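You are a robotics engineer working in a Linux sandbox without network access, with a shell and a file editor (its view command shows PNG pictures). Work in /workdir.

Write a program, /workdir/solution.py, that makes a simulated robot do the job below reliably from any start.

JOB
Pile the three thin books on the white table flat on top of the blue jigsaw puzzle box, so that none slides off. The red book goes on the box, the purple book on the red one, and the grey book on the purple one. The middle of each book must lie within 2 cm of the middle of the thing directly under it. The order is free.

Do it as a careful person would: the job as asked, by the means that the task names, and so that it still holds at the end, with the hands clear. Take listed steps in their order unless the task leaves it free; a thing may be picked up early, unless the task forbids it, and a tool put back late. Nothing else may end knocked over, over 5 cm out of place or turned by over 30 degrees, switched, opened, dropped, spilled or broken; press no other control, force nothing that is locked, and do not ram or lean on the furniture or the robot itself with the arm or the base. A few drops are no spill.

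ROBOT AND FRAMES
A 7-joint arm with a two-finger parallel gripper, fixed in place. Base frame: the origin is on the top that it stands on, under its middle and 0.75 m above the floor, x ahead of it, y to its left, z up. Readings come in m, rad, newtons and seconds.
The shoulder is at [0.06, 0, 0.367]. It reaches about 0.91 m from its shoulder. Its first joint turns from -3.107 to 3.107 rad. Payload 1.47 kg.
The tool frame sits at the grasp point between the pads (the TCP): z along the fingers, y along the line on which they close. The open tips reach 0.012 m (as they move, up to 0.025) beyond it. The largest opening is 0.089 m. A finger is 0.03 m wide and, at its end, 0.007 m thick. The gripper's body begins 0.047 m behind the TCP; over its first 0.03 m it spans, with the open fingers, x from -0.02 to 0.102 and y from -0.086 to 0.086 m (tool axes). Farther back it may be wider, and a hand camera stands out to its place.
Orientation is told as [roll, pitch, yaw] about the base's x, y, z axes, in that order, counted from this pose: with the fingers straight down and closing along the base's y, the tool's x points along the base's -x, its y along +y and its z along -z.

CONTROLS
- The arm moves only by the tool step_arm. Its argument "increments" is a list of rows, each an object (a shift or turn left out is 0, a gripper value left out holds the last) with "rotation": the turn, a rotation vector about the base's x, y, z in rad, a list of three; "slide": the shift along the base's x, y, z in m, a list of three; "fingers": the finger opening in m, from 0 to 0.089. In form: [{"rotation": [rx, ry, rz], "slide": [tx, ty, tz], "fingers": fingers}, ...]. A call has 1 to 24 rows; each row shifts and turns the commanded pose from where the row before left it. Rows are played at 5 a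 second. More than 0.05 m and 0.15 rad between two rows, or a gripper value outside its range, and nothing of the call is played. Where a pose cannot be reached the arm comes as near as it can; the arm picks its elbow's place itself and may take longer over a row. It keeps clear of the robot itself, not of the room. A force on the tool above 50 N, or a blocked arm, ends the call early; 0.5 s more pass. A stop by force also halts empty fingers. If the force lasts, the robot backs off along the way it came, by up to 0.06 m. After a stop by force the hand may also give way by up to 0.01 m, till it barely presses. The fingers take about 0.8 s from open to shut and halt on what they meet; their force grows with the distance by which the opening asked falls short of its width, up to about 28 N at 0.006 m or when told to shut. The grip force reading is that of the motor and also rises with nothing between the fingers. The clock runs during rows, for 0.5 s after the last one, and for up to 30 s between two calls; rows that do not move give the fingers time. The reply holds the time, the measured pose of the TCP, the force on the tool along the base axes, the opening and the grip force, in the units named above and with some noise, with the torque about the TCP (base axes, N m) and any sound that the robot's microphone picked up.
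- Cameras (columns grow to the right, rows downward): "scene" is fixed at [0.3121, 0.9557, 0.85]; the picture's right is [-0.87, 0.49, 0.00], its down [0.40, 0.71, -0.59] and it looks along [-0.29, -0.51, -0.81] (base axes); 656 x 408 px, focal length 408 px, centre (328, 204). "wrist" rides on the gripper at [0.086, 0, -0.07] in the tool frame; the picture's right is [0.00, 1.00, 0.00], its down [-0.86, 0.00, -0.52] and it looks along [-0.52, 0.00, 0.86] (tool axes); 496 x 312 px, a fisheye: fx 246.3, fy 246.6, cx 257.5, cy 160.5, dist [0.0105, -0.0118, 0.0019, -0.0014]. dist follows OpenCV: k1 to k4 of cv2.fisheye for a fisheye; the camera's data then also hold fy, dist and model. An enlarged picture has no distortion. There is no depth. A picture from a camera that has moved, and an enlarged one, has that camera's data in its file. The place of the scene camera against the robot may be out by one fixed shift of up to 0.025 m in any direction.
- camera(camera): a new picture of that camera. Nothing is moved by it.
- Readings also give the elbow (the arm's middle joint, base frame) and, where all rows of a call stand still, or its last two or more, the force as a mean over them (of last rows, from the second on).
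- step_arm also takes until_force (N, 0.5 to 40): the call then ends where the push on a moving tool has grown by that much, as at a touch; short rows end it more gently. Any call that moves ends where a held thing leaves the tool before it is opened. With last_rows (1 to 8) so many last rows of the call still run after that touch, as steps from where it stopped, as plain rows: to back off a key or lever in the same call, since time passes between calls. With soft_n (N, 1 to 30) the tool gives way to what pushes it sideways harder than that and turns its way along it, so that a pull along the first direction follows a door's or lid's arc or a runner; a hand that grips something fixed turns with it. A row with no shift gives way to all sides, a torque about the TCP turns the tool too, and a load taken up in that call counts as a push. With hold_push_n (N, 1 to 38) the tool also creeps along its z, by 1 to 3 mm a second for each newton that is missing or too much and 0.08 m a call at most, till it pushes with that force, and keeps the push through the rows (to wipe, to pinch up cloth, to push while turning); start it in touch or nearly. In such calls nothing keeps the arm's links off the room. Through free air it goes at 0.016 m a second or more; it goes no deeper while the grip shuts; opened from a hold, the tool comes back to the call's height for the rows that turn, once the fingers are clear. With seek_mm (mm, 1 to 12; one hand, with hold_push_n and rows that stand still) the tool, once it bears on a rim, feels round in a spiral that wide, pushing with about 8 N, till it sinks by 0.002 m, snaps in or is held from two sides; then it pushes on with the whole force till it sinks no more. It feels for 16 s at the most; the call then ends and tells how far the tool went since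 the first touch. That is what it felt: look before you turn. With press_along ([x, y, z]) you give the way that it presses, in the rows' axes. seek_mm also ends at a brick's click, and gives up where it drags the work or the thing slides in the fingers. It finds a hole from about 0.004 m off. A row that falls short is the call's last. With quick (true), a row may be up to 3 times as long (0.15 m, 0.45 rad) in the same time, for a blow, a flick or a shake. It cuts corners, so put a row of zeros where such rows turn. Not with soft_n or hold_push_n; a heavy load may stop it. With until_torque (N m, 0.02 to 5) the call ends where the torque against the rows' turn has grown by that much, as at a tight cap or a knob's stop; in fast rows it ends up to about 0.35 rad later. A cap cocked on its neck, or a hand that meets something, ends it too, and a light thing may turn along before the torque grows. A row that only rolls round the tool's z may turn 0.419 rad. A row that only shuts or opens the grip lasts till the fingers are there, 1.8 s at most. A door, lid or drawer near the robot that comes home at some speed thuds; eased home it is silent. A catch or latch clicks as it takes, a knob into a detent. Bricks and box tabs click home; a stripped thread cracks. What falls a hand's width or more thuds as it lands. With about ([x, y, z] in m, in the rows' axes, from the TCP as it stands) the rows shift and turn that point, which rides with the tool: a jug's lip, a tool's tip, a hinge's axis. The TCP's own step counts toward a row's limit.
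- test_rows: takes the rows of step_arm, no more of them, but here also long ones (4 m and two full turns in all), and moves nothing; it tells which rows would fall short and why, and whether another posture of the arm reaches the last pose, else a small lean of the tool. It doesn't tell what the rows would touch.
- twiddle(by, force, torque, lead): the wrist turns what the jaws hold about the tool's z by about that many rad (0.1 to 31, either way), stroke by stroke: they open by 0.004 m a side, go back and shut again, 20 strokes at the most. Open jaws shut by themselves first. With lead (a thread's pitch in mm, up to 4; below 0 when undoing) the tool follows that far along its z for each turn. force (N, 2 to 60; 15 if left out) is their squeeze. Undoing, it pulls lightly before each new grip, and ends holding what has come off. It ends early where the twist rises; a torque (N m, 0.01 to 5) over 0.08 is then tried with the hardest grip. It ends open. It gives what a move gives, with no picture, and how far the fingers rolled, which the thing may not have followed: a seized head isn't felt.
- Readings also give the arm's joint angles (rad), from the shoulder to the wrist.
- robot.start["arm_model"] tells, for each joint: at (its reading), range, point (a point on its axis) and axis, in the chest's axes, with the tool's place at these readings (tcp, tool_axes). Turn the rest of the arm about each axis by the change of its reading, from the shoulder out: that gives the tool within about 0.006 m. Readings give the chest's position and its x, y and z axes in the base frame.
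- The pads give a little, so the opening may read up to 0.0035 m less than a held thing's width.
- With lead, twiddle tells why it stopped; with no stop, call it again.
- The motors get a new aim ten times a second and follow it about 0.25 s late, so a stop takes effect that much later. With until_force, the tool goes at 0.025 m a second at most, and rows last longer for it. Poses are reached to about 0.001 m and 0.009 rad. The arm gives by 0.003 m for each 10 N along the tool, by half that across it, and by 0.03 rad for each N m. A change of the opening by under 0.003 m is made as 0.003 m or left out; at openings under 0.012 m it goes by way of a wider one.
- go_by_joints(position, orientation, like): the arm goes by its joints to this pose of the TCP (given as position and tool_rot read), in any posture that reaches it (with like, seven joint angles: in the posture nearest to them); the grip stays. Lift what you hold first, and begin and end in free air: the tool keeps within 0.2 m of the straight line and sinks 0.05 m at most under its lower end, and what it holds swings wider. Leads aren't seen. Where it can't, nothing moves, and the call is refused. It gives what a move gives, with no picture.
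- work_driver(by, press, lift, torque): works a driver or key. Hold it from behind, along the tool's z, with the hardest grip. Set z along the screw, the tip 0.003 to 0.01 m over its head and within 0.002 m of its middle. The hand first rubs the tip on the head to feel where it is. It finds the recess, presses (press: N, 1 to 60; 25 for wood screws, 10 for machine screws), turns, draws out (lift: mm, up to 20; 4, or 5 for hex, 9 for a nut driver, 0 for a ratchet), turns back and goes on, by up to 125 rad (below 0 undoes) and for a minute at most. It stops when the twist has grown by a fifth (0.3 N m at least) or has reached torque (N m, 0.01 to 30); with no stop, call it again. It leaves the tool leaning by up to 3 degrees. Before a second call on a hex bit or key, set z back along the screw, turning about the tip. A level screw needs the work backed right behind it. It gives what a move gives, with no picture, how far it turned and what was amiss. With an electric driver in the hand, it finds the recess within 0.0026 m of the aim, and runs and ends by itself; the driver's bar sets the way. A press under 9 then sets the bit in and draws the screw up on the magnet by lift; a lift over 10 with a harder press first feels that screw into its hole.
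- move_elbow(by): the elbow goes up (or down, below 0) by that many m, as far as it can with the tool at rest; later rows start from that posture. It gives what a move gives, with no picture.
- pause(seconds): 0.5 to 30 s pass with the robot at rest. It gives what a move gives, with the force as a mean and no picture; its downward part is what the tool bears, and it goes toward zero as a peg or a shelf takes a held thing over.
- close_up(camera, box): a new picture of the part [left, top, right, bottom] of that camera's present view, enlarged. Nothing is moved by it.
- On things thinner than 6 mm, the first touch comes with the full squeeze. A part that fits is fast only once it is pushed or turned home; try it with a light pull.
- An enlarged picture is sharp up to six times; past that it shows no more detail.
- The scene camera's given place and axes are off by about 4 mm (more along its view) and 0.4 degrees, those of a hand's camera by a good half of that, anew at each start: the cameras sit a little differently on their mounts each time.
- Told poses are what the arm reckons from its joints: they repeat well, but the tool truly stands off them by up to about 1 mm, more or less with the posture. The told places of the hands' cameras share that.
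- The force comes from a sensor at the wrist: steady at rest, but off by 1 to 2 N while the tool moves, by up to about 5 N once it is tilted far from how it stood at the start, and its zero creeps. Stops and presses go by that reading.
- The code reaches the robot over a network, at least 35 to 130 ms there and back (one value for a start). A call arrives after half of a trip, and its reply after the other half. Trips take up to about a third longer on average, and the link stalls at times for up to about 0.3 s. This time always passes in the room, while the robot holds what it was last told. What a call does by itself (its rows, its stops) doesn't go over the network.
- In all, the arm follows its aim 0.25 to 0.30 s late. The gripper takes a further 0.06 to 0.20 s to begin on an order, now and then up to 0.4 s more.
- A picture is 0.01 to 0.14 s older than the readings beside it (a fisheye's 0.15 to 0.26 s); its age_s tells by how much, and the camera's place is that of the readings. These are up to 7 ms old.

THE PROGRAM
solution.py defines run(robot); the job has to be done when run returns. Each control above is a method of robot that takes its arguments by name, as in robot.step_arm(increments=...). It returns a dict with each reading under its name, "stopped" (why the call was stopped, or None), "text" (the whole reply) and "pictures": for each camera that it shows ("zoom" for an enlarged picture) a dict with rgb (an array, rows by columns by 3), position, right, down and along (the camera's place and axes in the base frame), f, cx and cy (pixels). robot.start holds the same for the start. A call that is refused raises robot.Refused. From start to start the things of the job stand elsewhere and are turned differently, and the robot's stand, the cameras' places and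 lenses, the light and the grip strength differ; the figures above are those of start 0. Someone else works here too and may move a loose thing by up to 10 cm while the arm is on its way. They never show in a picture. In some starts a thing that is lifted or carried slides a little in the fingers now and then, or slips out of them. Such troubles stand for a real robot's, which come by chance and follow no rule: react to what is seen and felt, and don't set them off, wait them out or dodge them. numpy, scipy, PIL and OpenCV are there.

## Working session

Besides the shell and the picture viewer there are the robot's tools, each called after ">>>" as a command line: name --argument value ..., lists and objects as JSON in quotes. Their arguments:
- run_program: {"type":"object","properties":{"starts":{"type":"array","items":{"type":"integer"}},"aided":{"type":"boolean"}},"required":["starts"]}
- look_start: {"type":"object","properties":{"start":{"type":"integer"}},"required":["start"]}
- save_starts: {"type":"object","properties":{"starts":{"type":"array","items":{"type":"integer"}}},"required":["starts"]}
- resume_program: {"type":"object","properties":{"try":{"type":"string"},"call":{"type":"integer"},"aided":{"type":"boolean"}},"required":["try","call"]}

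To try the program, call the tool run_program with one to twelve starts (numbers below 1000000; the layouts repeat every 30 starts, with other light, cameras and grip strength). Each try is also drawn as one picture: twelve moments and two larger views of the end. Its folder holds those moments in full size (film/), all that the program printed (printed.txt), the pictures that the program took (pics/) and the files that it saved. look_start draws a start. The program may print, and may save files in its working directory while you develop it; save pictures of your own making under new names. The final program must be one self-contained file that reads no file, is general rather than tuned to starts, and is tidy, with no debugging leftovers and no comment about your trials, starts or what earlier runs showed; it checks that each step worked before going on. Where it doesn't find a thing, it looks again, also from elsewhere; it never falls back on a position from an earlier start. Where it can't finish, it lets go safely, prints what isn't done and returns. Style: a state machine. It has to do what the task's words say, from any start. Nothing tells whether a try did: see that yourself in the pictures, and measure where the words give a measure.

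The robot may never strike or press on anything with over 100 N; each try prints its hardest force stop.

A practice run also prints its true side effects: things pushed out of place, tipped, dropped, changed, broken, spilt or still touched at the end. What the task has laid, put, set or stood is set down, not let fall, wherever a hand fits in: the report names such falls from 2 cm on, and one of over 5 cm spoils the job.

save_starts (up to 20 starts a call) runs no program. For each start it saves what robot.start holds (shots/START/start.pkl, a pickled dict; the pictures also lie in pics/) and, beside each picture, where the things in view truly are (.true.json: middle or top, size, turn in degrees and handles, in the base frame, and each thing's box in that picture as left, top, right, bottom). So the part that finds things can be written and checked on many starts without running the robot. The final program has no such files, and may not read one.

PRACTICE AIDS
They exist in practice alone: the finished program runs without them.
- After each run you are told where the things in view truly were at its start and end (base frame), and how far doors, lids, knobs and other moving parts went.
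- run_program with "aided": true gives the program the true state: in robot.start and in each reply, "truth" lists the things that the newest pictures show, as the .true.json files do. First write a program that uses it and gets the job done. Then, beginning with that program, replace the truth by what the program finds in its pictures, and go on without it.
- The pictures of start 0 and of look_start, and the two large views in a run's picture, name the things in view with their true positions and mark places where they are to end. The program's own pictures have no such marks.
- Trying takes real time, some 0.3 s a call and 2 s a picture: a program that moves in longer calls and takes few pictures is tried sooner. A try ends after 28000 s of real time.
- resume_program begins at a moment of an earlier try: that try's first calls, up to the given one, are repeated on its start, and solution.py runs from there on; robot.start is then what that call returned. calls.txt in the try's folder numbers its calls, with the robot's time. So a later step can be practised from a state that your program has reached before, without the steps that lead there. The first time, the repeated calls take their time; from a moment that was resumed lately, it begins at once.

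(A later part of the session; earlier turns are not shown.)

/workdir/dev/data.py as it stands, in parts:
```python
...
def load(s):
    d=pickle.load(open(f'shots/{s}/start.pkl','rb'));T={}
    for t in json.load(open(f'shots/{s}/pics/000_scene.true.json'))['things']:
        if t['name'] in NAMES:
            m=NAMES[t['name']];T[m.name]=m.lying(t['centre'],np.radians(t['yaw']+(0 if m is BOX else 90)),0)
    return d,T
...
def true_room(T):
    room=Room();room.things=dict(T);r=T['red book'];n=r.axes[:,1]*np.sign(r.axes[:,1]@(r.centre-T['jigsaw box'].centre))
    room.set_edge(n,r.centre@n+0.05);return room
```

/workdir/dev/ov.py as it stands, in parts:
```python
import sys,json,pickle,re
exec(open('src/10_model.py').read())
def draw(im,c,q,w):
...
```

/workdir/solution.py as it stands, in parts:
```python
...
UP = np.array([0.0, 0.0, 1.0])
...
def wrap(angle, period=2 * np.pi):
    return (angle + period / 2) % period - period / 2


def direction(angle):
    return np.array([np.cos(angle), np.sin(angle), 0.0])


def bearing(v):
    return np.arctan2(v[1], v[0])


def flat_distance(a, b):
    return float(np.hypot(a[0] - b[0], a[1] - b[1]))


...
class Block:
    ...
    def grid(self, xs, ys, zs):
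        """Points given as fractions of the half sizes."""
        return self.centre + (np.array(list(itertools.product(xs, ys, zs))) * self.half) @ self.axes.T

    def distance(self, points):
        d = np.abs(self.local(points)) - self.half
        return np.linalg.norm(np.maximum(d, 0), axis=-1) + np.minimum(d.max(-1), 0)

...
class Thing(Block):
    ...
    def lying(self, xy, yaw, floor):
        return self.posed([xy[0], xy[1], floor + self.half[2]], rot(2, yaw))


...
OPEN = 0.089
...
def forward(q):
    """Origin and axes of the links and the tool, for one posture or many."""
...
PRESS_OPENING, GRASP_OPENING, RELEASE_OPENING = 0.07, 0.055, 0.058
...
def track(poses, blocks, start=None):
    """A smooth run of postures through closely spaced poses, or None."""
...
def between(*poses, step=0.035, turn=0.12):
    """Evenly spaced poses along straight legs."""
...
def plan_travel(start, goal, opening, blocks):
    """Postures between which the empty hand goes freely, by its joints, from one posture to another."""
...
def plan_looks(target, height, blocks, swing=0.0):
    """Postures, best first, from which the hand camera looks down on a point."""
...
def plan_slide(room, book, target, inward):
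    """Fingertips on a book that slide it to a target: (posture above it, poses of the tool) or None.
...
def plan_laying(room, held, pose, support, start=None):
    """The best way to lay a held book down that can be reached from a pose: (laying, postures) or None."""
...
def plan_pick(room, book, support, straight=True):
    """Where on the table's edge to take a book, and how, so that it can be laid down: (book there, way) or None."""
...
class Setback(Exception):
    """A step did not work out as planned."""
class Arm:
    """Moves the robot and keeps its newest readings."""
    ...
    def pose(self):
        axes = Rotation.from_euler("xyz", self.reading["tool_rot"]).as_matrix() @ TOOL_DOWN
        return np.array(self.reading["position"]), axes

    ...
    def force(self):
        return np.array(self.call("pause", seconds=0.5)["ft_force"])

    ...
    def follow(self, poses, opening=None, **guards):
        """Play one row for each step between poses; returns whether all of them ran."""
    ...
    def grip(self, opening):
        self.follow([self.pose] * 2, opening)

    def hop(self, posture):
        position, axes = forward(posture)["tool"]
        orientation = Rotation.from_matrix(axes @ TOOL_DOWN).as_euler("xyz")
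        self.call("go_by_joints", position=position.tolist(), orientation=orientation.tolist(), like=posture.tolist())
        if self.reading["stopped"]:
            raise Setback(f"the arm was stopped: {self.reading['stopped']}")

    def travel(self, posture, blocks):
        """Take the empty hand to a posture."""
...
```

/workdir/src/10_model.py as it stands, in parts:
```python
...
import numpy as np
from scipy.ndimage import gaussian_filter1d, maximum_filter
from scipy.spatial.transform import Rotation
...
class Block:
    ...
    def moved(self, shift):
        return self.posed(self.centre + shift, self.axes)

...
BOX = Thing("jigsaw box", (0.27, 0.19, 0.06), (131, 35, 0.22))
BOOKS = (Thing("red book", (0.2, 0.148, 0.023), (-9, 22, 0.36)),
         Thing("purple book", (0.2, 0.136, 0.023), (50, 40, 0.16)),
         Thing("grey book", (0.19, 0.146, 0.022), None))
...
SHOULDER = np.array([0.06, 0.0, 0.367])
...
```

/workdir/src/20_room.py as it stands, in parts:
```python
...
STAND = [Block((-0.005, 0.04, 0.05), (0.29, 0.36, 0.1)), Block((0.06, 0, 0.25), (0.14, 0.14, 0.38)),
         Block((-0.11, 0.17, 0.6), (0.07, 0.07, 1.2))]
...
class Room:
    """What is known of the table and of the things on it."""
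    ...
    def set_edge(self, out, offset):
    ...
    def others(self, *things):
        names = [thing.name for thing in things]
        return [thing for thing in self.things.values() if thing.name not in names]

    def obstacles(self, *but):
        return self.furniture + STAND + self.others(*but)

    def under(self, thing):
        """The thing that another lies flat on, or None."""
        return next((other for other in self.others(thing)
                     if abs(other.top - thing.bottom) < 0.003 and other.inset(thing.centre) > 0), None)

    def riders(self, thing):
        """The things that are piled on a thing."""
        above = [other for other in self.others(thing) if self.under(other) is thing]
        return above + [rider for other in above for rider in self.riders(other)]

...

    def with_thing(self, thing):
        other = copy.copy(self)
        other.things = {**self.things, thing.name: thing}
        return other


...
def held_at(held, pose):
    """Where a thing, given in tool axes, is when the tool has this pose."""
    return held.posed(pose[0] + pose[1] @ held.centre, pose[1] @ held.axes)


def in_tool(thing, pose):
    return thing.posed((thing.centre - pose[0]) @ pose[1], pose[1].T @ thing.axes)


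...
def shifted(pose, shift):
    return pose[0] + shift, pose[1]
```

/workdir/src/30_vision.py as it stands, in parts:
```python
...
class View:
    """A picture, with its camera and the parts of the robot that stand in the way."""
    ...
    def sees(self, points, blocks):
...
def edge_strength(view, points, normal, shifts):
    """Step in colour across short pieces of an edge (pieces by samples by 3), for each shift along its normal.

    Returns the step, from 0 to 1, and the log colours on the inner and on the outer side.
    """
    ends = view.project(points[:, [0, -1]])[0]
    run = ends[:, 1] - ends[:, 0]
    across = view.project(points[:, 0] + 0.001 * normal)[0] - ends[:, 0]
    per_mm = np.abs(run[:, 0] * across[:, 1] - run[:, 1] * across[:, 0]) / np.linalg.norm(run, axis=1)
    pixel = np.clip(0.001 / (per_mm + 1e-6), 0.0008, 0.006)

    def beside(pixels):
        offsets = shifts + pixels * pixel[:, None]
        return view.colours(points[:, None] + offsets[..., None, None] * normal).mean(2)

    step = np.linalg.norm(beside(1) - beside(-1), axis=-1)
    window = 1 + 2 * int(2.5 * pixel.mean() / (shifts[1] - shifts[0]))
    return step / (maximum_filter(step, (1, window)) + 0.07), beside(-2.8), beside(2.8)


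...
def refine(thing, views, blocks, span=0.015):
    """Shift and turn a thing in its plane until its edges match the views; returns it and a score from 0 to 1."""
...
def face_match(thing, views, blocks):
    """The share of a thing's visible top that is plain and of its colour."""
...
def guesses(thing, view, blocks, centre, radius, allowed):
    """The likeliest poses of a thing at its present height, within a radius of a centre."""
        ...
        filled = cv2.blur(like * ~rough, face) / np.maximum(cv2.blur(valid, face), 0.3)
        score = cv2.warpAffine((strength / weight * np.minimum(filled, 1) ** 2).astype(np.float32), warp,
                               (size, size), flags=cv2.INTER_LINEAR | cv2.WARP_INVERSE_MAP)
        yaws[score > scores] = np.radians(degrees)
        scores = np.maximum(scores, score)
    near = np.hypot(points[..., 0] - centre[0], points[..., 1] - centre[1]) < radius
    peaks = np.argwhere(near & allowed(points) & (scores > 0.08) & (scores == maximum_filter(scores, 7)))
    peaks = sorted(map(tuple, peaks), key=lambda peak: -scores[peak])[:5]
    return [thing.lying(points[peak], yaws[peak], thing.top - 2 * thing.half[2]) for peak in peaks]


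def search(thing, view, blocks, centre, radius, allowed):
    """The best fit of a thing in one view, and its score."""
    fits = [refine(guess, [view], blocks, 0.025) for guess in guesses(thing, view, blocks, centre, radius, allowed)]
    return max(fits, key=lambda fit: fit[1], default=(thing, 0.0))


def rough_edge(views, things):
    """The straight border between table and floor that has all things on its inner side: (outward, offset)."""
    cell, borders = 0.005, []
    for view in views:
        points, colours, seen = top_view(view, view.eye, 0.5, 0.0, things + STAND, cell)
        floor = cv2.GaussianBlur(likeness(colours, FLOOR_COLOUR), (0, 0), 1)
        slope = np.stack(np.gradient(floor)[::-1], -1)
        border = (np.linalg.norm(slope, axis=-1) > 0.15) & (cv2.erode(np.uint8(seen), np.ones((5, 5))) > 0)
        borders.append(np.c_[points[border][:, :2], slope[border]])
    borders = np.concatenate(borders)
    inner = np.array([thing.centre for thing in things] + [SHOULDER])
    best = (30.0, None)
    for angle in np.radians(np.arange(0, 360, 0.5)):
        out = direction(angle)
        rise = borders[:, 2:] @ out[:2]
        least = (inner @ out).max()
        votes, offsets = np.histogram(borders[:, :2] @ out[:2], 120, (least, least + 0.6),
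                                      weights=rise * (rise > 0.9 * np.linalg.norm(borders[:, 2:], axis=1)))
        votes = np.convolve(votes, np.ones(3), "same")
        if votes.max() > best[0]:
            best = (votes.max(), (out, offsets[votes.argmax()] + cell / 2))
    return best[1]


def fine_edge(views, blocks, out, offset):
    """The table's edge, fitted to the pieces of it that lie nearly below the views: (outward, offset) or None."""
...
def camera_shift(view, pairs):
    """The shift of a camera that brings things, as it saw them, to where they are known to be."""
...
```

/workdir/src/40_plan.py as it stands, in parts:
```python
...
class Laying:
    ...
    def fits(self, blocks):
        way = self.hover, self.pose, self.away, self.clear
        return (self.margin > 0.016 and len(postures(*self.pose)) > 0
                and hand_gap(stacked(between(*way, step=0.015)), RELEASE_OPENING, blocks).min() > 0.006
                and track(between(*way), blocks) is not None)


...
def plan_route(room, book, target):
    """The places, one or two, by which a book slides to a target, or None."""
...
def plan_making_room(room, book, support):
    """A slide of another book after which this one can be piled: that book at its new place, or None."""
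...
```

View /workdir/dev/a.png

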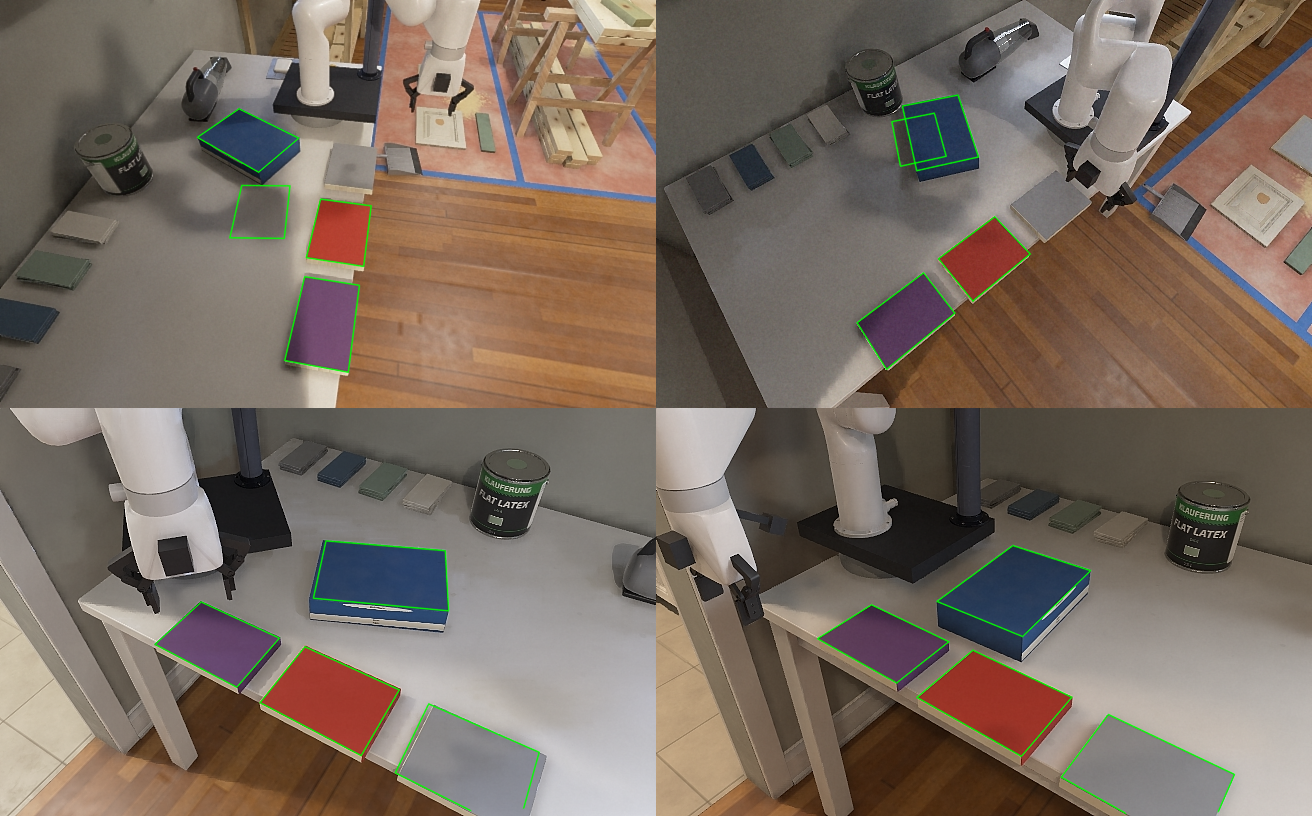

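```bash
cd /workdir; python3 - <<'EOF'
s=open('src/30_vision.py').read()
s=s.replace('''    window = 1 + 2 * int(2.5 * pixel.mean() / (shifts[1] - shifts[0]))
    return step / (maximum_filter(step, (1, window)) + 0.07), beside(-2.8), beside(2.8)''','''    per_pixel = pixel.mean() / (shifts[1] - shifts[0])
    step -= grey_opening(step, (1, 1 + 2 * int(4 * per_pixel)))  # the soft rims of shadows don't count
    return step / (maximum_filter(step, (1, 1 + 2 * int(2.5 * per_pixel))) + 0.07), beside(-2.8), beside(2.8)''')
open('src/30_vision.py','w').write(s)
s=open('src/10_model.py').read()
s=s.replace('gaussian_filter1d, maximum_filter','gaussian_filter1d, grey_opening, maximum_filter')
open('src/10_model.py','w').write(s)
s=open('src/40_plan.py').read()
s=s.replace('self.margin > 0.016','self.margin > 0.02')
open('src/40_plan.py','w').write(s)
EOF
cat > dev/t4.py <<'EOF'
exec(open('dev/data.py').read())
for s in (17,18,4,11,25,9,8):
    d,T=load(s);v=View(d['pictures']['scene'],d);room=true_room(T);room.things={}
    for m in (BOX,)+BOOKS[:2]:
        t,sc=search(m,v,room.others()+STAND,SHOULDER,0.95,room.in_work_area);room.things[t.name]=t
    m=BOOKS[2];bl=room.others()+STAND
    for g in guesses(m,v,bl,SHOULDER,0.95,room.in_work_area)+[T[m.name]]:
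        t,sc=refine(g,[v],bl,0.025);print(s,g.centre[:2],'%.2f face %.2f'%(sc,face_match(t,[v],bl)),(t.centre-T[m.name].centre)[:2])
EOF
python3 dev/t4.py
```

```text
17 [0.29 0.15] 0.73 face 1.00 [-0.007 -0.003]
17 [ 0.075 -0.29 ] 0.58 face 0.85 [-0.222 -0.462]
17 [ 0.51 -0.08] 0.31 face 1.00 [ 0.219 -0.256]
17 [ 0.095 -0.31 ] 0.48 face 0.85 [-0.197 -0.48 ]
17 [ 0.205 -0.335] 0.32 face 0.85 [-0.104 -0.49 ]
17 [0.295 0.16 ] 0.73 face 1.00 [-0.008 -0.004]
18 [0.3   0.155] 0.62 face 1.00 [-0.002 -0.008]
18 [ 0.43  -0.365] 0.06 face 0.72 [ 0.105 -0.525]
18 [0.35 0.15] 0.46 face 0.96 [ 0.058 -0.008]
18 [ 0.455 -0.3  ] 0.58 face 0.94 [ 0.155 -0.461]
18 [ 0.07  -0.295] 0.42 face 1.00 [-0.249 -0.453]
18 [0.295 0.16 ] 0.62 face 1.00 [-0.002 -0.008]
4 [0.28  0.145] 0.88 face 1.00 [-0.013 -0.014]
4 [0.2   0.145] 0.37 face 0.97 [-0.113 -0.015]
4 [0.225 0.145] 0.07 face 0.97 [-0.064 -0.014]
4 [ 0.13  -0.285] 0.21 face 1.00 [-0.157 -0.448]
4 [ 0.56  -0.005] 0.22 face 1.00 [ 0.27  -0.164]
4 [0.295 0.16 ] 0.88 face 1.00 [-0.013 -0.014]
11 [0.29  0.065] 0.75 face 1.00 [-0.005  0.   ]
11 [ 0.57 -0.39] 0.45 face 0.80 [ 0.269 -0.45 ]
11 [0.35 0.06] 0.46 face 0.93 [ 0.057 -0.   ]
11 [ 0.57 -0.36] 0.44 face 0.73 [ 0.263 -0.419]
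11 [ 0.495 -0.48 ] 0.31 face 0.85 [ 0.196 -0.536]
11 [0.295 0.06 ] 0.75 face 1.00 [-0.005  0.   ]
25 [0.675 0.4  ] 0.61 face 1.00 [-0.014  0.007]
25 [0.635 0.36 ] 0.49 face 0.99 [-0.049 -0.031]
25 [0.21 0.16] 0.10 face 0.94 [-0.464 -0.214]
25 [0.22 0.14] 0.08 face 0.97 [-0.455 -0.236]
25 [0.255 0.18 ] 0.04 face 0.96 [-0.44  -0.221]
25 [0.682 0.386] 0.60 face 1.00 [-0.014  0.007]
9 [0.685 0.375] 0.71 face 1.00 [ 0.003 -0.008]
9 [0.64 0.34] 0.42 face 0.92 [-0.04 -0.05]
9 [-0.1    0.335] 0.00 face 0.99 [-0.795 -0.059]
9 [-0.11  0.3 ] 0.03 face 0.99 [-0.789 -0.083]
9 [0.13 0.57] 0.32 face 0.92 [-0.567  0.177]
9 [0.682 0.386] 0.71 face 1.00 [ 0.003 -0.008]
8 [0.675 0.385] 0.57 face 1.00 [-0.002 -0.003]
8 [0.635 0.355] 0.42 face 0.95 [-0.044 -0.044]
8 [ 0.19 -0.11] 0.00 face 0.96 [-0.508 -0.476]
8 [0.21 0.64] 0.08 face 0.87 [-0.473  0.245]
8 [0.71 0.42] 0.00 face 0.98 [0.021 0.02 ]
8 [0.682 0.386] 0.57 face 1.00 [-0.002 -0.003]
```

```bash
cd /workdir; cat > src/60_eyes.py <<'EOF'
# ---------------------------------------------------------------- keeping track of the things

SURE = 0.55  # the least score of a fit that is believed


class Eyes:
    """Looks for the things, and keeps the room's picture of them up to date."""

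    def __init__(self, arm, room):
        self.arm, self.room = arm, room
        self.scene_shift = np.zeros(3)
        self.views = []

    def scene(self):
        return self.arm.view("scene", self.scene_shift)

    def look_down(self, point, swing=0.0):
        """A picture of the hand camera from above a point."""
        blocks = self.room.obstacles()
        for posture in plan_looks(point, 0.34 if self.room.out is None else 0.28, blocks, swing)[:4]:
            if plan_travel(self.arm.posture, posture, OPEN, blocks) is not None:
                self.arm.travel(posture, blocks)
                self.arm.force()
                self.views.append(self.arm.view("wrist"))
                return self.views[-1]
        raise Setback("the hand camera can't get above a place")

    def fits(self, thing, view, centre, radius):
        """The likely poses of a thing in a view, best first, each with its score."""
        blocks = self.room.others(thing) + STAND
        found = [refine(guess, [view], blocks, 0.025)
                 for guess in guesses(thing, view, blocks, centre, radius, self.room.in_work_area)]
        return sorted((fit for fit in found if self.room.is_free(fit[0])), key=lambda fit: -fit[1])

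    def confirm(self, guess, swing=0.0):
        """Look from above for a thing near a guess; returns whether it is there."""
        view = self.look_down(guess.centre + UP * guess.half[2], swing)
        fit, score = refine(guess, [view], self.room.others(guess) + STAND, 0.025)
        if score < 0.7:
            fit, score = max([(fit, score)] + self.fits(guess, view, guess.centre, 0.14), key=lambda fit: fit[1])
        if score < SURE:
            return False
        if flat_distance(fit.centre, guess.centre) > 0.06:
            return self.confirm(fit, swing)
        self.room.things[fit.name] = fit
        return True

    def find(self, thing):
        """Find a thing anywhere: by the scene camera first, then by the hand camera from place to place."""
        thing = thing.lying(thing.centre, thing.yaw, 0.0)
        scene = self.scene()
        for guess, score in self.fits(thing, scene, SHOULDER, 0.95)[:3]:
            if score > 0.3 and self.confirm(guess):
                return
        for point in self.room.lookouts(scene):
            for guess, score in self.fits(thing, self.look_down(point), point, 0.3)[:1]:
                if score > 0.4 and self.confirm(guess):
                    return
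        raise Setback(f"the {thing.name} is not to be seen")

    def find_edge(self):
        things = self.room.others()
        edge = rough_edge(self.views, things)
        edge = edge and fine_edge(self.views, things + STAND, *edge)
        if edge is None:
            for book in self.room.others(BOX):
                self.look_down(book.centre + 0.1 * direction(bearing(book.centre - self.room.things[BOX.name].centre)))
            raise Setback("the table's edge is not to be seen")
        self.room.set_edge(*edge)

    def calibrate(self):
        """Correct the scene camera's place by the things that the hand camera has measured."""
        for span in (0.035, 0.008):
            view = self.scene()
            fits = [(*refine(thing, [view], self.room.others(thing) + STAND, span), thing)
                    for thing in self.room.others()]
            self.scene_shift = self.scene_shift + camera_shift(
                view, [(fit, thing) for fit, score, thing in fits if score > SURE])

    def has_moved(self, thing, view):
        """Whether a view shows a thing at another place; if so, the room takes that place over."""
        blocks = self.room.others(thing) + STAND
        score = refine(thing, [view], blocks, 0.006)[1]
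        steps = np.linspace(-1, 1, 7)
        shown = view.sees(thing.grid(steps, steps, [1]), blocks).mean()
        if score > 0.7 or (thing.colour is None and shown < 0.3):
            return False
        for fit, better in self.fits(thing, view, thing.centre, 0.13)[:1]:
            if better > max(SURE, score + 0.15) and flat_distance(fit.centre, thing.centre) > 0.009:
                self.room.move(thing, fit)
                return True
        return False

    def glance(self, *but):
        """The names of the things that the scene camera sees elsewhere than they were."""
        view = self.scene()
        loose = [thing for thing in self.room.others(*but) if self.room.under(thing) is None]
        return [thing.name for thing in loose if self.has_moved(thing, view)]

    def measure_pile(self, top, swing=0.0):
        """Look down on the pile and measure its top book, then whatever shows of the things below it."""
        if not self.confirm(top, swing):
            return False
        top = self.room.things[top.name]
        for model in (BOX,) + BOOKS:
            thing = self.room.things[model.name]
            if thing.top < top.centre[2] and (model is BOX or self.room.under(thing)):
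                if not self.has_moved(thing, self.views[-1]):
                    fit, score = refine(thing, self.views[-1:], self.room.others(thing) + STAND, 0.01)
                    if score > SURE:
                        self.room.things[thing.name] = fit
                self.room.things[top.name] = top
        return True
EOF
cat > src/70_job.py <<'EOF'
# ---------------------------------------------------------------- the state machine

PRESS_FORCE = 10.0
CENTRED, TOLERANCE = 0.007, 0.02
MOST_SETBACKS, MOST_STEPS = 14, 150


class Job:
    """The states of the job; each does one step and returns the state that follows."""

    def __init__(self, robot):
        self.arm, self.room = Arm(robot), Room()
        self.eyes = Eyes(self.arm, self.room)
        self.rank = 0  # of the book in work
        self.target = self.way = self.held = self.laying = self.empty_force = None
        self.trail = []

    @property
    def book(self):
        return self.room.things[BOOKS[self.rank].name]

    @property
    def support(self):
        return self.room.things[((BOX,) + BOOKS)[self.rank].name]

    def run(self):
        state, setbacks = self.survey, 0
        for _ in range(MOST_STEPS):
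            try:
                state = state()
            except Setback as setback:
                print(f"{state.__name__}: {setback}")
                setbacks += 1
                state = self.recover if setbacks <= MOST_SETBACKS else None
            if state is None:
                break
        self.report()

    def survey(self):
        for thing in BOOKS[:2] + (BOX,):
            if thing.name not in self.room.things:
                self.eyes.find(thing)
        self.eyes.find_edge()
        self.eyes.find(BOOKS[2])
        self.eyes.calibrate()
        return self.choose

    def choose(self):
        """Go on with the lowest book that is not yet in its place."""
        for self.rank in range(len(BOOKS)):
            if self.room.under(self.book) is not self.support:
                return self.locate
            if flat_distance(self.book.centre, self.support.centre) > CENTRED:
                return self.centre
        return self.inspect

    def locate(self):
        if not self.eyes.confirm(self.book):
            self.eyes.find(self.book)
        self.eyes.glance(self.book)
        return self.plan

    def plan(self):
        room, book = self.room, self.book
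        pick = plan_pick(room, book, self.support) or plan_pick(room, book, self.support, straight=False)
        if pick is not None and pick[0] is book:
            self.way = pick[1]
            return self.grasp
        route = pick and plan_route(room, book, pick[0])
        self.target = route[0] if route else plan_making_room(room, book, self.support)
        if self.target is None:
            raise Setback(f"there is no way to bring the {book.name} to the pile")
        return self.slide

    def slide(self):
        """Slide the book toward the table's edge, or another one out of its way."""
        self.press_and_slide(self.target)
        if self.target.name != self.book.name and not self.eyes.confirm(self.room.things[self.target.name]):
            raise Setback(f"the {self.target.name} is not where it was slid to")
        return self.locate

    def press_and_slide(self, target):
        arm, room = self.arm, self.room
        book = room.things[target.name]
        plan = plan_slide(room, book, target)
        if plan is None:
            raise Setback(f"the fingertips can't slide the {book.name}")
        posture, touch = plan
        arm.travel(posture, room.obstacles())
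        arm.grip(0.0)
        if self.eyes.has_moved(book, arm.view("wrist")) or self.eyes.glance(book):
            raise Setback("something has been moved")
        arm.move(shifted(touch, 0.012 * UP))
        missed = arm.move(shifted(touch, -0.007 * UP), step=0.003, until_force=4)
        if missed or abs(arm.pose[0][2] - touch[0][2]) > 0.005:
            raise Setback(f"the fingertips did not meet the {book.name}")
        start, shift = arm.pose, target.centre - book.centre
        press = {"hold_push_n": PRESS_FORCE, "press_along": [0, 0, -1]}
        slid = arm.follow([start] * 3 + between(start, shifted(start, shift), step=0.009), **press)
        rest = (start[0] + shift - arm.pose[0]) * [1, 1, 0]
        if slid and 0.002 < np.linalg.norm(rest) < 0.02:
            arm.follow(between(start, shifted(start, rest), step=0.009), **press)
        room.move(book, book.moved((arm.pose[0] - start[0]) * [1, 1, 0]))
        arm.move(shifted(arm.pose, 0.05 * UP))

    def grasp(self):
        arm, room, book = self.arm, self.room, self.book
        above, before, at = self.way
        blocks = room.obstacles(book)
        run = plan_laying(room, in_tool(book, at), at, self.support)[1]
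        run = track(between(at, before, above), blocks, run[0]) or track(between(at, before, above), blocks)
        arm.grip(GRASP_OPENING)
        arm.travel(run[-1], room.obstacles())
        if not arm.move(before):
            raise Setback("the hand met something beside the table")
        self.empty_force = arm.force()
        if self.eyes.glance():
            raise Setback("something has been moved")
        if not arm.move(at, step=0.005, until_force=6):
            raise Setback(f"the fingers met something on their way to the {book.name}")
        arm.grip(0.0)
        self.held = in_tool(book, arm.pose)
        self.trail = [arm.posture]
        self.check_grip()
        arm.move(shifted(arm.pose, 0.015 * UP), step=0.005)
        self.check_grip()
        return self.carry

    def check_grip(self):
        if abs(self.arm.opening - 2 * self.held.half[2]) > 0.005:
            raise Setback(f"the {self.held.name} is not between the fingers")
        self.room.things[self.held.name] = held_at(self.held, self.arm.pose)

    def carry(self):
        arm, room = self.arm, self.room
        plan = (plan_laying(room, self.held, arm.pose, self.support, arm.posture)
                or plan_laying(room, self.held, arm.pose, self.support))
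        if plan is None:
            raise Setback(f"there is no way to lay the {self.held.name} down")
        self.laying, run = plan
        for first in range(0, len(run) - 1, 5):
            if np.abs(run[first] - arm.posture).max() > 0.15:
                arm.hop(run[first])
            self.trail.append(arm.posture)
            arrived = arm.move(*[forward(posture)["tool"] for posture in run[first + 1:first + 6]], step=0.02)
            self.check_grip()
            if not arrived:
                raise Setback(f"the way with the {self.held.name} was stopped")
        return self.carry if self.eyes.glance(self.held) else self.lay

    def lay(self):
        arm, laying = self.arm, self.laying
        arm.move(laying.pose, step=0.003, until_force=8)
        self.check_grip()
        if arm.pose[0][2] > laying.pose[0][2] + 0.006:
            raise Setback(f"the {self.held.name} met something too early")
        for opening in (0.034, 0.046, RELEASE_OPENING):
            arm.grip(opening)
        self.room.things[self.held.name], self.held = laying.book, None
        arm.force()
        arm.move(laying.away, step=0.008)
        arm.move(laying.clear)
        if not self.eyes.measure_pile(self.book):
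            raise Setback(f"the {self.book.name} is not where it was laid")
        return self.choose

    def centre(self):
        self.press_and_slide(self.book.lying(self.support.centre, self.book.yaw, self.support.top))
        top = max(self.room.others(), key=lambda thing: thing.top)
        if not self.eyes.measure_pile(top):
            raise Setback(f"the {top.name} is not where it was slid to")
        return self.choose

    def inspect(self):
        return None

    def recover(self):
        self.arm.robot.camera(camera="scene")
        return None

    def report(self):
        pass


def run(robot):
    Job(robot).run()
EOF
python3 - <<'EOF'
s=open('src/20_room.py').read()
s=s.replace('''    def with_thing(self, thing):''','''    def is_free(self, thing):
        """Whether a thing can be where it is without reaching into another."""
        steps = np.linspace(-0.85, 0.85, 9)
        return all(other.distance(thing.grid(steps, steps, [0])).min() > -0.002 for other in self.others(thing))

    def lookouts(self, scene):
        """Points from above which the hand camera sees all of the place where the work is."""
        if self.out is not None:
            return [self.point(place, depth) for depth in (0.08, 0.38) for place in (0.28, 0.5, 0.7)]
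        middle = scene.eye - scene.axes[:, 2] * scene.eye[2] / scene.axes[2, 2]
        return [middle] + [middle + 0.15 * direction(angle) for angle in np.arange(4) * np.pi / 2]

    def move(self, thing, target):
        """Put a thing to a new place, with what is piled on it."""
        for rider in self.riders(thing):
            self.things[rider.name] = held_at(in_tool(rider, (thing.centre, thing.axes)), (target.centre, target.axes))
        self.things[thing.name] = target

    def with_thing(self, thing):''')
open('src/20_room.py','w').write(s)
s=open('src/30_vision.py').read()
i=s.index('def search(');j=s.index('def rough_edge')
s=s[:i]+s[j:]
s=s.replace('''    return [thing.lying(points[peak], yaws[peak], thing.top - 2 * thing.half[2]) for peak in peaks]''','''    return [thing.lying(points[peak], thing.yaw + wrap(yaws[peak] - thing.yaw, np.pi), thing.bottom) for peak in peaks]''')
open('src/30_vision.py','w').write(s)
EOF
cat > dev/log.py <<'EOF'

# ---- development logging
import pickle, time, functools
np.set_printoptions(precision=4, suppress=True, linewidth=200)
_call = Arm.call
TRUTH = {}
KEY = {'mou': 'red book', 'gar': 'purple book', 'des': 'grey book', 'f j': 'jigsaw box'}
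JOB = []
def _logged(self, control, **a):
    try:
        r = _call(self, control, **a)
    except Setback as e:
        print('    !', e); raise
    extra = {k: v for k, v in a.items() if k in ('until_force', 'hold_push_n', 'camera')}
    if 'increments' in a: extra['n'] = len(a['increments'])
    if 'like' in a: extra['dq'] = round(float(np.abs(np.array(a['like']) - r['joint angles']).max()), 2)
    print('    %5.1f %s %s p%s r%s F%s M%s w%.4f g%.0f q%s %s' % (r['clock'], control, extra, r['position'], r['tool_rot'], r['ft_force'], r['moment'], r['gripper_width'], r['grasp_force'], np.round(r['joint angles'], 2).tolist(), ('STOP ' + r['stopped'][:150]) if r['stopped'] else ''), *[f'SOUND {l}' for l in r['text'].split('\n') if 'sound' in l.lower() or 'thud' in l.lower() or 'heard' in l.lower()])
    return r
Arm.call = _logged
def _view(self, camera, shift=0.0):
    r = self.robot.camera(camera=camera)
    things = r.get('truth') or []
    things = things if isinstance(things, list) else things['things']
    now = {KEY[t['name'][5:8]]: t for t in things if t['name'][:2] == 'bo'}
    TRUTH.update(now)
    _view.n += 1
    print('      picture', _view.n, camera, [(k[:3], t['centre'], t['tilt']) for k, t in now.items()])
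    room = JOB[0].room if JOB else None
    pickle.dump(dict(camera=camera, picture=r['pictures'][camera], reading={k: v for k, v in self.reading.items() if k != 'pictures'}, shift=shift, truth=now,
                     state=STATE[-1] if STATE else '', things=room and {k: (t.centre, t.axes) for k, t in room.things.items()}, edge=room and (room.out, room.offset)), open('view%03d.pkl' % _view.n, 'wb'))
    return View(r['pictures'][camera], self.reading, shift)
_view.n = 0
Arm.view = _view
STATE = []
def _wrap_state(name):
    f = getattr(Job, name)
    @functools.wraps(f)
    def g(self):
        if not JOB: JOB.append(self)
        STATE.append(name); t0 = time.process_time()
        print('STATE', name, self.rank)
        try:
            return f(self)
        finally:
            print('  END %s cpu %.1f' % (name, time.process_time() - t0), ' '.join('%s%s %.0f%s' % (k[:3], np.round(t.centre, 3), np.degrees(t.yaw), ' err%s' % np.round(1000 * (t.centre - TRUTH[k]['centre'])).astype(int) if k in TRUTH else '') for k, t in self.room.things.items()))
            if name == 'survey' and self.room.out is not None: print('  EDGE %.2f %.4f shift' % (np.degrees(bearing(self.room.out)), self.room.offset), self.eyes.scene_shift)
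    setattr(Job, name, g)
for _n in 'survey choose locate plan slide grasp carry lay centre inspect recover put_back free let_go drag_clear finish'.split():
    if hasattr(Job, _n): _wrap_state(_n)
_refine = refine
def refine(thing, views, blocks, span=0.015):
    fit, score = _refine(thing, views, blocks, span)
    print('        refine %s span %.3f -> %s %.1f score %.2f moved %.0f' % (thing.name[:3], span, np.round(fit.centre, 3), np.degrees(fit.yaw), score, 1000 * flat_distance(fit.centre, thing.centre)))
    return fit, score
EOF
cat > dev/build.sh <<'EOF'
#!/bin/bash
cd /workdir
if [ "$1" = final ]; then cat src/*.py > solution.py; else cat src/*.py dev/log.py $@ > solution.py; fi
python3 -m py_compile solution.py
EOF
chmod +x dev/build.sh; dev/build.sh
```

```text
(no output)
```

>>> run_program --starts '[7,0,11]' --aided true

```text
start 7: the program ran to its end; ended at 29 s after 20 calls; force stops 0; side effects: none; picture: runs/009_start7/film.png
truly, at the start (base frame, m): book mountain roads middle [0.467, 0.241, 0.012], turned 135.0 degrees; box of jigsaw puzzle middle [0.232, 0.318, 0.03], turned -117.0 degrees; book garden stories middle [0.29, 0.064, 0.012], turned 135.0 degrees; book desert cooking middle [0.647, 0.421, 0.011], turned 135.0 degrees
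truly, at the end (base frame, m): book mountain roads middle [0.467, 0.241, 0.012], turned 135.0 degrees; box of jigsaw puzzle middle [0.232, 0.318, 0.03], turned -117.0 degrees; book garden stories middle [0.29, 0.064, 0.012], turned 135.0 degrees; book desert cooking middle [0.647, 0.421, 0.011], turned 135.0 degrees
0.012], 90), ('gre', [0.647, 0.421, 0.011], 90)]
        refine jig span 0.025 -> [0.204 0.319 0.03 ] 62.9 score 0.69 moved 2
        refine jig span 0.025 -> [0.246 0.298 0.03 ] 63.6 score 0.42 moved 20
        refine jig span 0.025 -> [0.175 0.264 0.03 ] 62.8 score 0.45 moved 6
        refine jig span 0.025 -> [0.256 0.338 0.03 ] -26.6 score 0.31 moved 15
     16.6 go_by_joints {'dq': 0.06} p[0.1545, 0.3405, 0.3034] r[0.0, 0.367, 2.716] F[0.6, 0.3, 0.0] M[-0.04, 0.09, -0.02] w0.0889 g0 q[1.43, -0.27, 0.07, 2.4, -0.35, 1.17, 2.09] 
     17.8 pause {} p[0.1545, 0.3407, 0.3037] r[0.0, 0.367, 2.716] F[0.6, 0.2, 0.0] M[-0.04, 0.09, -0.02] w0.0889 g0 q[1.43, -0.27, 0.07, 2.4, -0.35, 1.17, 2.09] 
      picture 6 wrist [('red', [0.467, 0.241, 0.012], 90), ('jig', [0.232, 0.318, 0.03], 0), ('pur', [0.29, 0.064, 0.012], 90), ('gre', [0.647, 0.421, 0.011], 90)]
        refine jig span 0.025 -> [0.232 0.318 0.03 ] 62.9 score 0.85 moved 28
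     20.2 go_by_joints {'dq': 0.03} p[0.3258, 0.3311, 0.2682] r[-0.014, 0.166, -3.114] F[0.1, 0.3, -0.1] M[-0.05, 0.01, -0.01] w0.0889 g0 q[0.89, -0.15, 0.05, 2.41, -0.16, 0.77, 1.03] 
     23.1 go_by_joints {'dq': 0.26} p[0.5152, 0.1922, 0.2557] r[-0.002, 0.365, -2.745] F[0.1, 0.2, -0.2] M[-0.03, 0.01, -0.02] w0.0889 g0 q[0.66, -0.02, -0.26, 2.42, -0.01, 0.37, 0.01] 
     24.2 pause {} p[0.5152, 0.1922, 0.2555] r[-0.002, 0.365, -2.745] F[0.1, 0.2, -0.1] M[-0.02, 0.01, -0.01] w0.0889 g0 q[0.66, -0.02, -0.26, 2.42, -0.01, 0.37, 0.01] 
      picture 7 wrist [('red', [0.467, 0.241, 0.012], 90), ('jig', [0.232, 0.318, 0.03], 0), ('pur', [0.29, 0.064, 0.012], 90), ('gre', [0.647, 0.421, 0.011], 90)]
     27.8 go_by_joints {'dq': 0.02} p[0.3185, 0.0203, 0.2552] r[-0.002, 0.365, 1.433] F[0.5, 0.1, -0.3] M[-0.02, 0.07, -0.01] w0.0889 g0 q[0.39, -0.53, -0.05, 2.74, -0.39, 1.13, 2.26] 
     28.9 pause {} p[0.3187, 0.0206, 0.2553] r[-0.002, 0.365, 1.435] F[0.4, 0.1, -0.3] M[-0.03, 0.06, -0.02] w0.0889 g0 q[0.39, -0.53, -0.05, 2.74, -0.39, 1.13, 2.26] 
      picture 8 wrist [('red', [0.467, 0.241, 0.012], 90), ('jig', [0.232, 0.318, 0.03], 0), ('pur', [0.29, 0.064, 0.012], 90), ('gre', [0.647, 0.421, 0.011], 90)]
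  END survey cpu 4.9 red[0.471 0.243 0.012] 45 err[ 4  2 -1] pur[0.29  0.063 0.012] 45 err[ 0 -1 -1] jig[0.232 0.318 0.03 ] 63 err[0 0 0]
survey: the table's edge is not to be seen
STATE recover 0
  END recover cpu 0.0 red[0.471 0.243 0.012] 45 err[ 4  2 -1] pur[0.29  0.063 0.012] 45 err[ 0 -1 -1] jig[0.232 0.318 0.03 ] 63 err[0 0 0]

start 0: the program ran to its end; ended at 41 s after 29 calls; force stops 0; side effects: book mountain roads is still touched; picture: runs/009_start0/film.png
truly, at the start (base frame, m): book mountain roads middle [0.26, 0.45, 0.012], turned 180.0 degrees; box of jigsaw puzzle middle [-0.018, 0.686, 0.03], turned -172.0 degrees; book garden stories middle [0.26, 0.2, 0.012], turned 180.0 degrees; book desert cooking middle [0.26, 0.705, 0.011], turned -180.0 degrees
truly, at the end (base frame, m): book mountain roads middle [0.172, 0.466, 0.012], turned 167.0 degrees; box of jigsaw puzzle middle [-0.018, 0.686, 0.03], turned -172.0 degrees; book garden stories middle [0.26, 0.2, 0.012], turned 180.0 degrees; book desert cooking middle [0.26, 0.705, 0.011], turned -180.0 degrees
 -90.9 score 0.84 moved 3
  END locate cpu 0.3 red[0.261 0.449 0.012] 90 err[ 1 -1 -1] pur[0.262 0.201 0.012] 90 err[ 2  1 -1] jig[-0.018  0.686  0.03 ] 7 err[0 0 0] gre[0.26  0.708 0.011] -90 err[0 3 0]
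STATE plan 0
  END plan cpu 6.2 red[0.261 0.449 0.012] 90 err[ 1 -1 -1] pur[0.262 0.201 0.012] 90 err[ 2  1 -1] jig[-0.018  0.686  0.03 ] 7 err[0 0 0] gre[0.26  0.708 0.011] -90 err[0 3 0]
STATE slide 0
     35.3 go_by_joints {'dq': 0.01} p[0.2558, 0.4585, 0.0994] r[0.002, 0.176, -2.009] F[-0.3, 0.1, 0.4] M[-0.03, -0.04, -0.02] w0.0887 g0 q[1.25, 0.44, -0.08, 2.29, 0.08, 0.24, -0.02] 
     37.0 step_arm {'n': 1} p[0.2561, 0.4584, 0.099] r[0.003, 0.176, -2.009] F[-0.2, -0.3, 0.2] M[0.04, -0.01, 0.0] w0.0000 g22 q[1.25, 0.44, -0.08, 2.29, 0.08, 0.24, -0.02] 
      picture 13 wrist [('red', [0.26, 0.45, 0.012], 90), ('jig', [-0.018, 0.686, 0.03], 0), ('pur', [0.26, 0.2, 0.012], 90), ('gre', [0.26, 0.705, 0.011], 90)]
        refine red span 0.006 -> [0.261 0.448 0.012] 89.5 score 0.59 moved 1
        refine red span 0.025 -> [0.261 0.448 0.012] 89.7 score 0.59 moved 1
        refine red span 0.025 -> [0.26  0.417 0.012] 89.5 score 0.10 moved 5
        refine red span 0.025 -> [0.272 0.532 0.012] 60.4 score 0.00 moved 29
        refine red span 0.025 -> [0.292 0.491 0.012] 48.2 score 0.00 moved 34
      picture 14 scene [('red', [0.26, 0.45, 0.012], 90), ('jig', [-0.018, 0.686, 0.03], 0), ('pur', [0.26, 0.2, 0.012], 90), ('gre', [0.26, 0.705, 0.011], 90)]
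        refine pur span 0.006 -> [0.263 0.2   0.012] 90.3 score 0.85 moved 1
        refine jig span 0.006 -> [-0.019  0.687  0.03 ] 7.5 score 0.76 moved 2
        refine gre span 0.006 -> [0.261 0.706 0.011] -90.3 score 0.91 moved 3
     38.6 step_arm {'n': 2} p[0.2565, 0.4592, 0.0623] r[-0.005, 0.176, -2.011] F[-0.2, 0.4, 0.5] M[-0.08, -0.01, -0.01] w0.0000 g22 q[1.22, 0.55, -0.04, 2.26, 0.1, 0.16, -0.04] 
     40.6 step_arm {'until_force': 4, 'n': 7} p[0.2565, 0.4577, 0.0419] r[0.004, 0.173, -2.009] F[1.0, 0.4, 0.6] M[-0.04, -0.05, 0.0] w0.0000 g22 q[1.23, 0.6, -0.04, 2.25, 0.09, 0.12, -0.03] 
  END slide cpu 0.5 red[0.261 0.449 0.012] 90 err[ 1 -1 -1] pur[0.262 0.201 0.012] 90 err[ 2  1 -1] jig[-0.018  0.686  0.03 ] 7 err[0 0 0] gre[0.26  0.708 0.011] -90 err[0 3 0]
slide: the fingertips did not meet the red book
STATE recover 0
  END recover cpu 0.0 red[0.261 0.449 0.012] 90 err[ 1 -1 -1] pur[0.262 0.201 0.012] 90 err[ 2  1 -1] jig[-0.018  0.686  0.03 ] 7 err[0 0 0] gre[0.26  0.708 0.011] -90 err[0 3 0]

start 11: the program ran to its end; ended at 2 s after 2 calls; force stops 0; side effects: none; picture: runs/009_start11/film.png
truly, at the start (base frame, m): book mountain roads middle [0.55, 0.06, 0.012], turned -90.0 degrees; box of jigsaw puzzle middle [0.461, -0.35, 0.03], turned -40.0 degrees; book garden stories middle [0.8, 0.06, 0.012], turned -90.0 degrees; book desert cooking middle [0.295, 0.06, 0.011], turned -90.0 degrees
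truly, at the end (base frame, m): book mountain roads middle [0.55, 0.06, 0.012], turned -90.0 degrees; box of jigsaw puzzle middle [0.461, -0.35, 0.03], turned -40.0 degrees; book garden stories middle [0.8, 0.06, 0.012], turned -90.0 degrees; book desert cooking middle [0.295, 0.06, 0.011], turned -90.0 degrees
STATE survey 0
      picture 1 scene [('red', [0.55, 0.06, 0.012], 90), ('jig', [0.461, -0.35, 0.03], 0), ('pur', [0.8, 0.06, 0.012], 90), ('gre', [0.295, 0.06, 0.011], 90)]
        refine red span 0.025 -> [0.546 0.061 0.012] -0.3 score 0.94 moved 1
        refine red span 0.025 -> [-0.353  0.373  0.012] -89.3 score 0.13 moved 19
        refine red span 0.025 -> [-0.379  0.348  0.012] 0.2 score 0.12 moved 25
        refine red span 0.025 -> [-0.208  0.349  0.012] 0.0 score 0.26 moved 3
        refine red span 0.025 -> [-0.283  0.374  0.012] -89.3 score 0.00 moved 7
  END survey cpu 1.8 
survey: the hand camera can't get above a place
STATE recover 0
  END recover cpu 0.0
```

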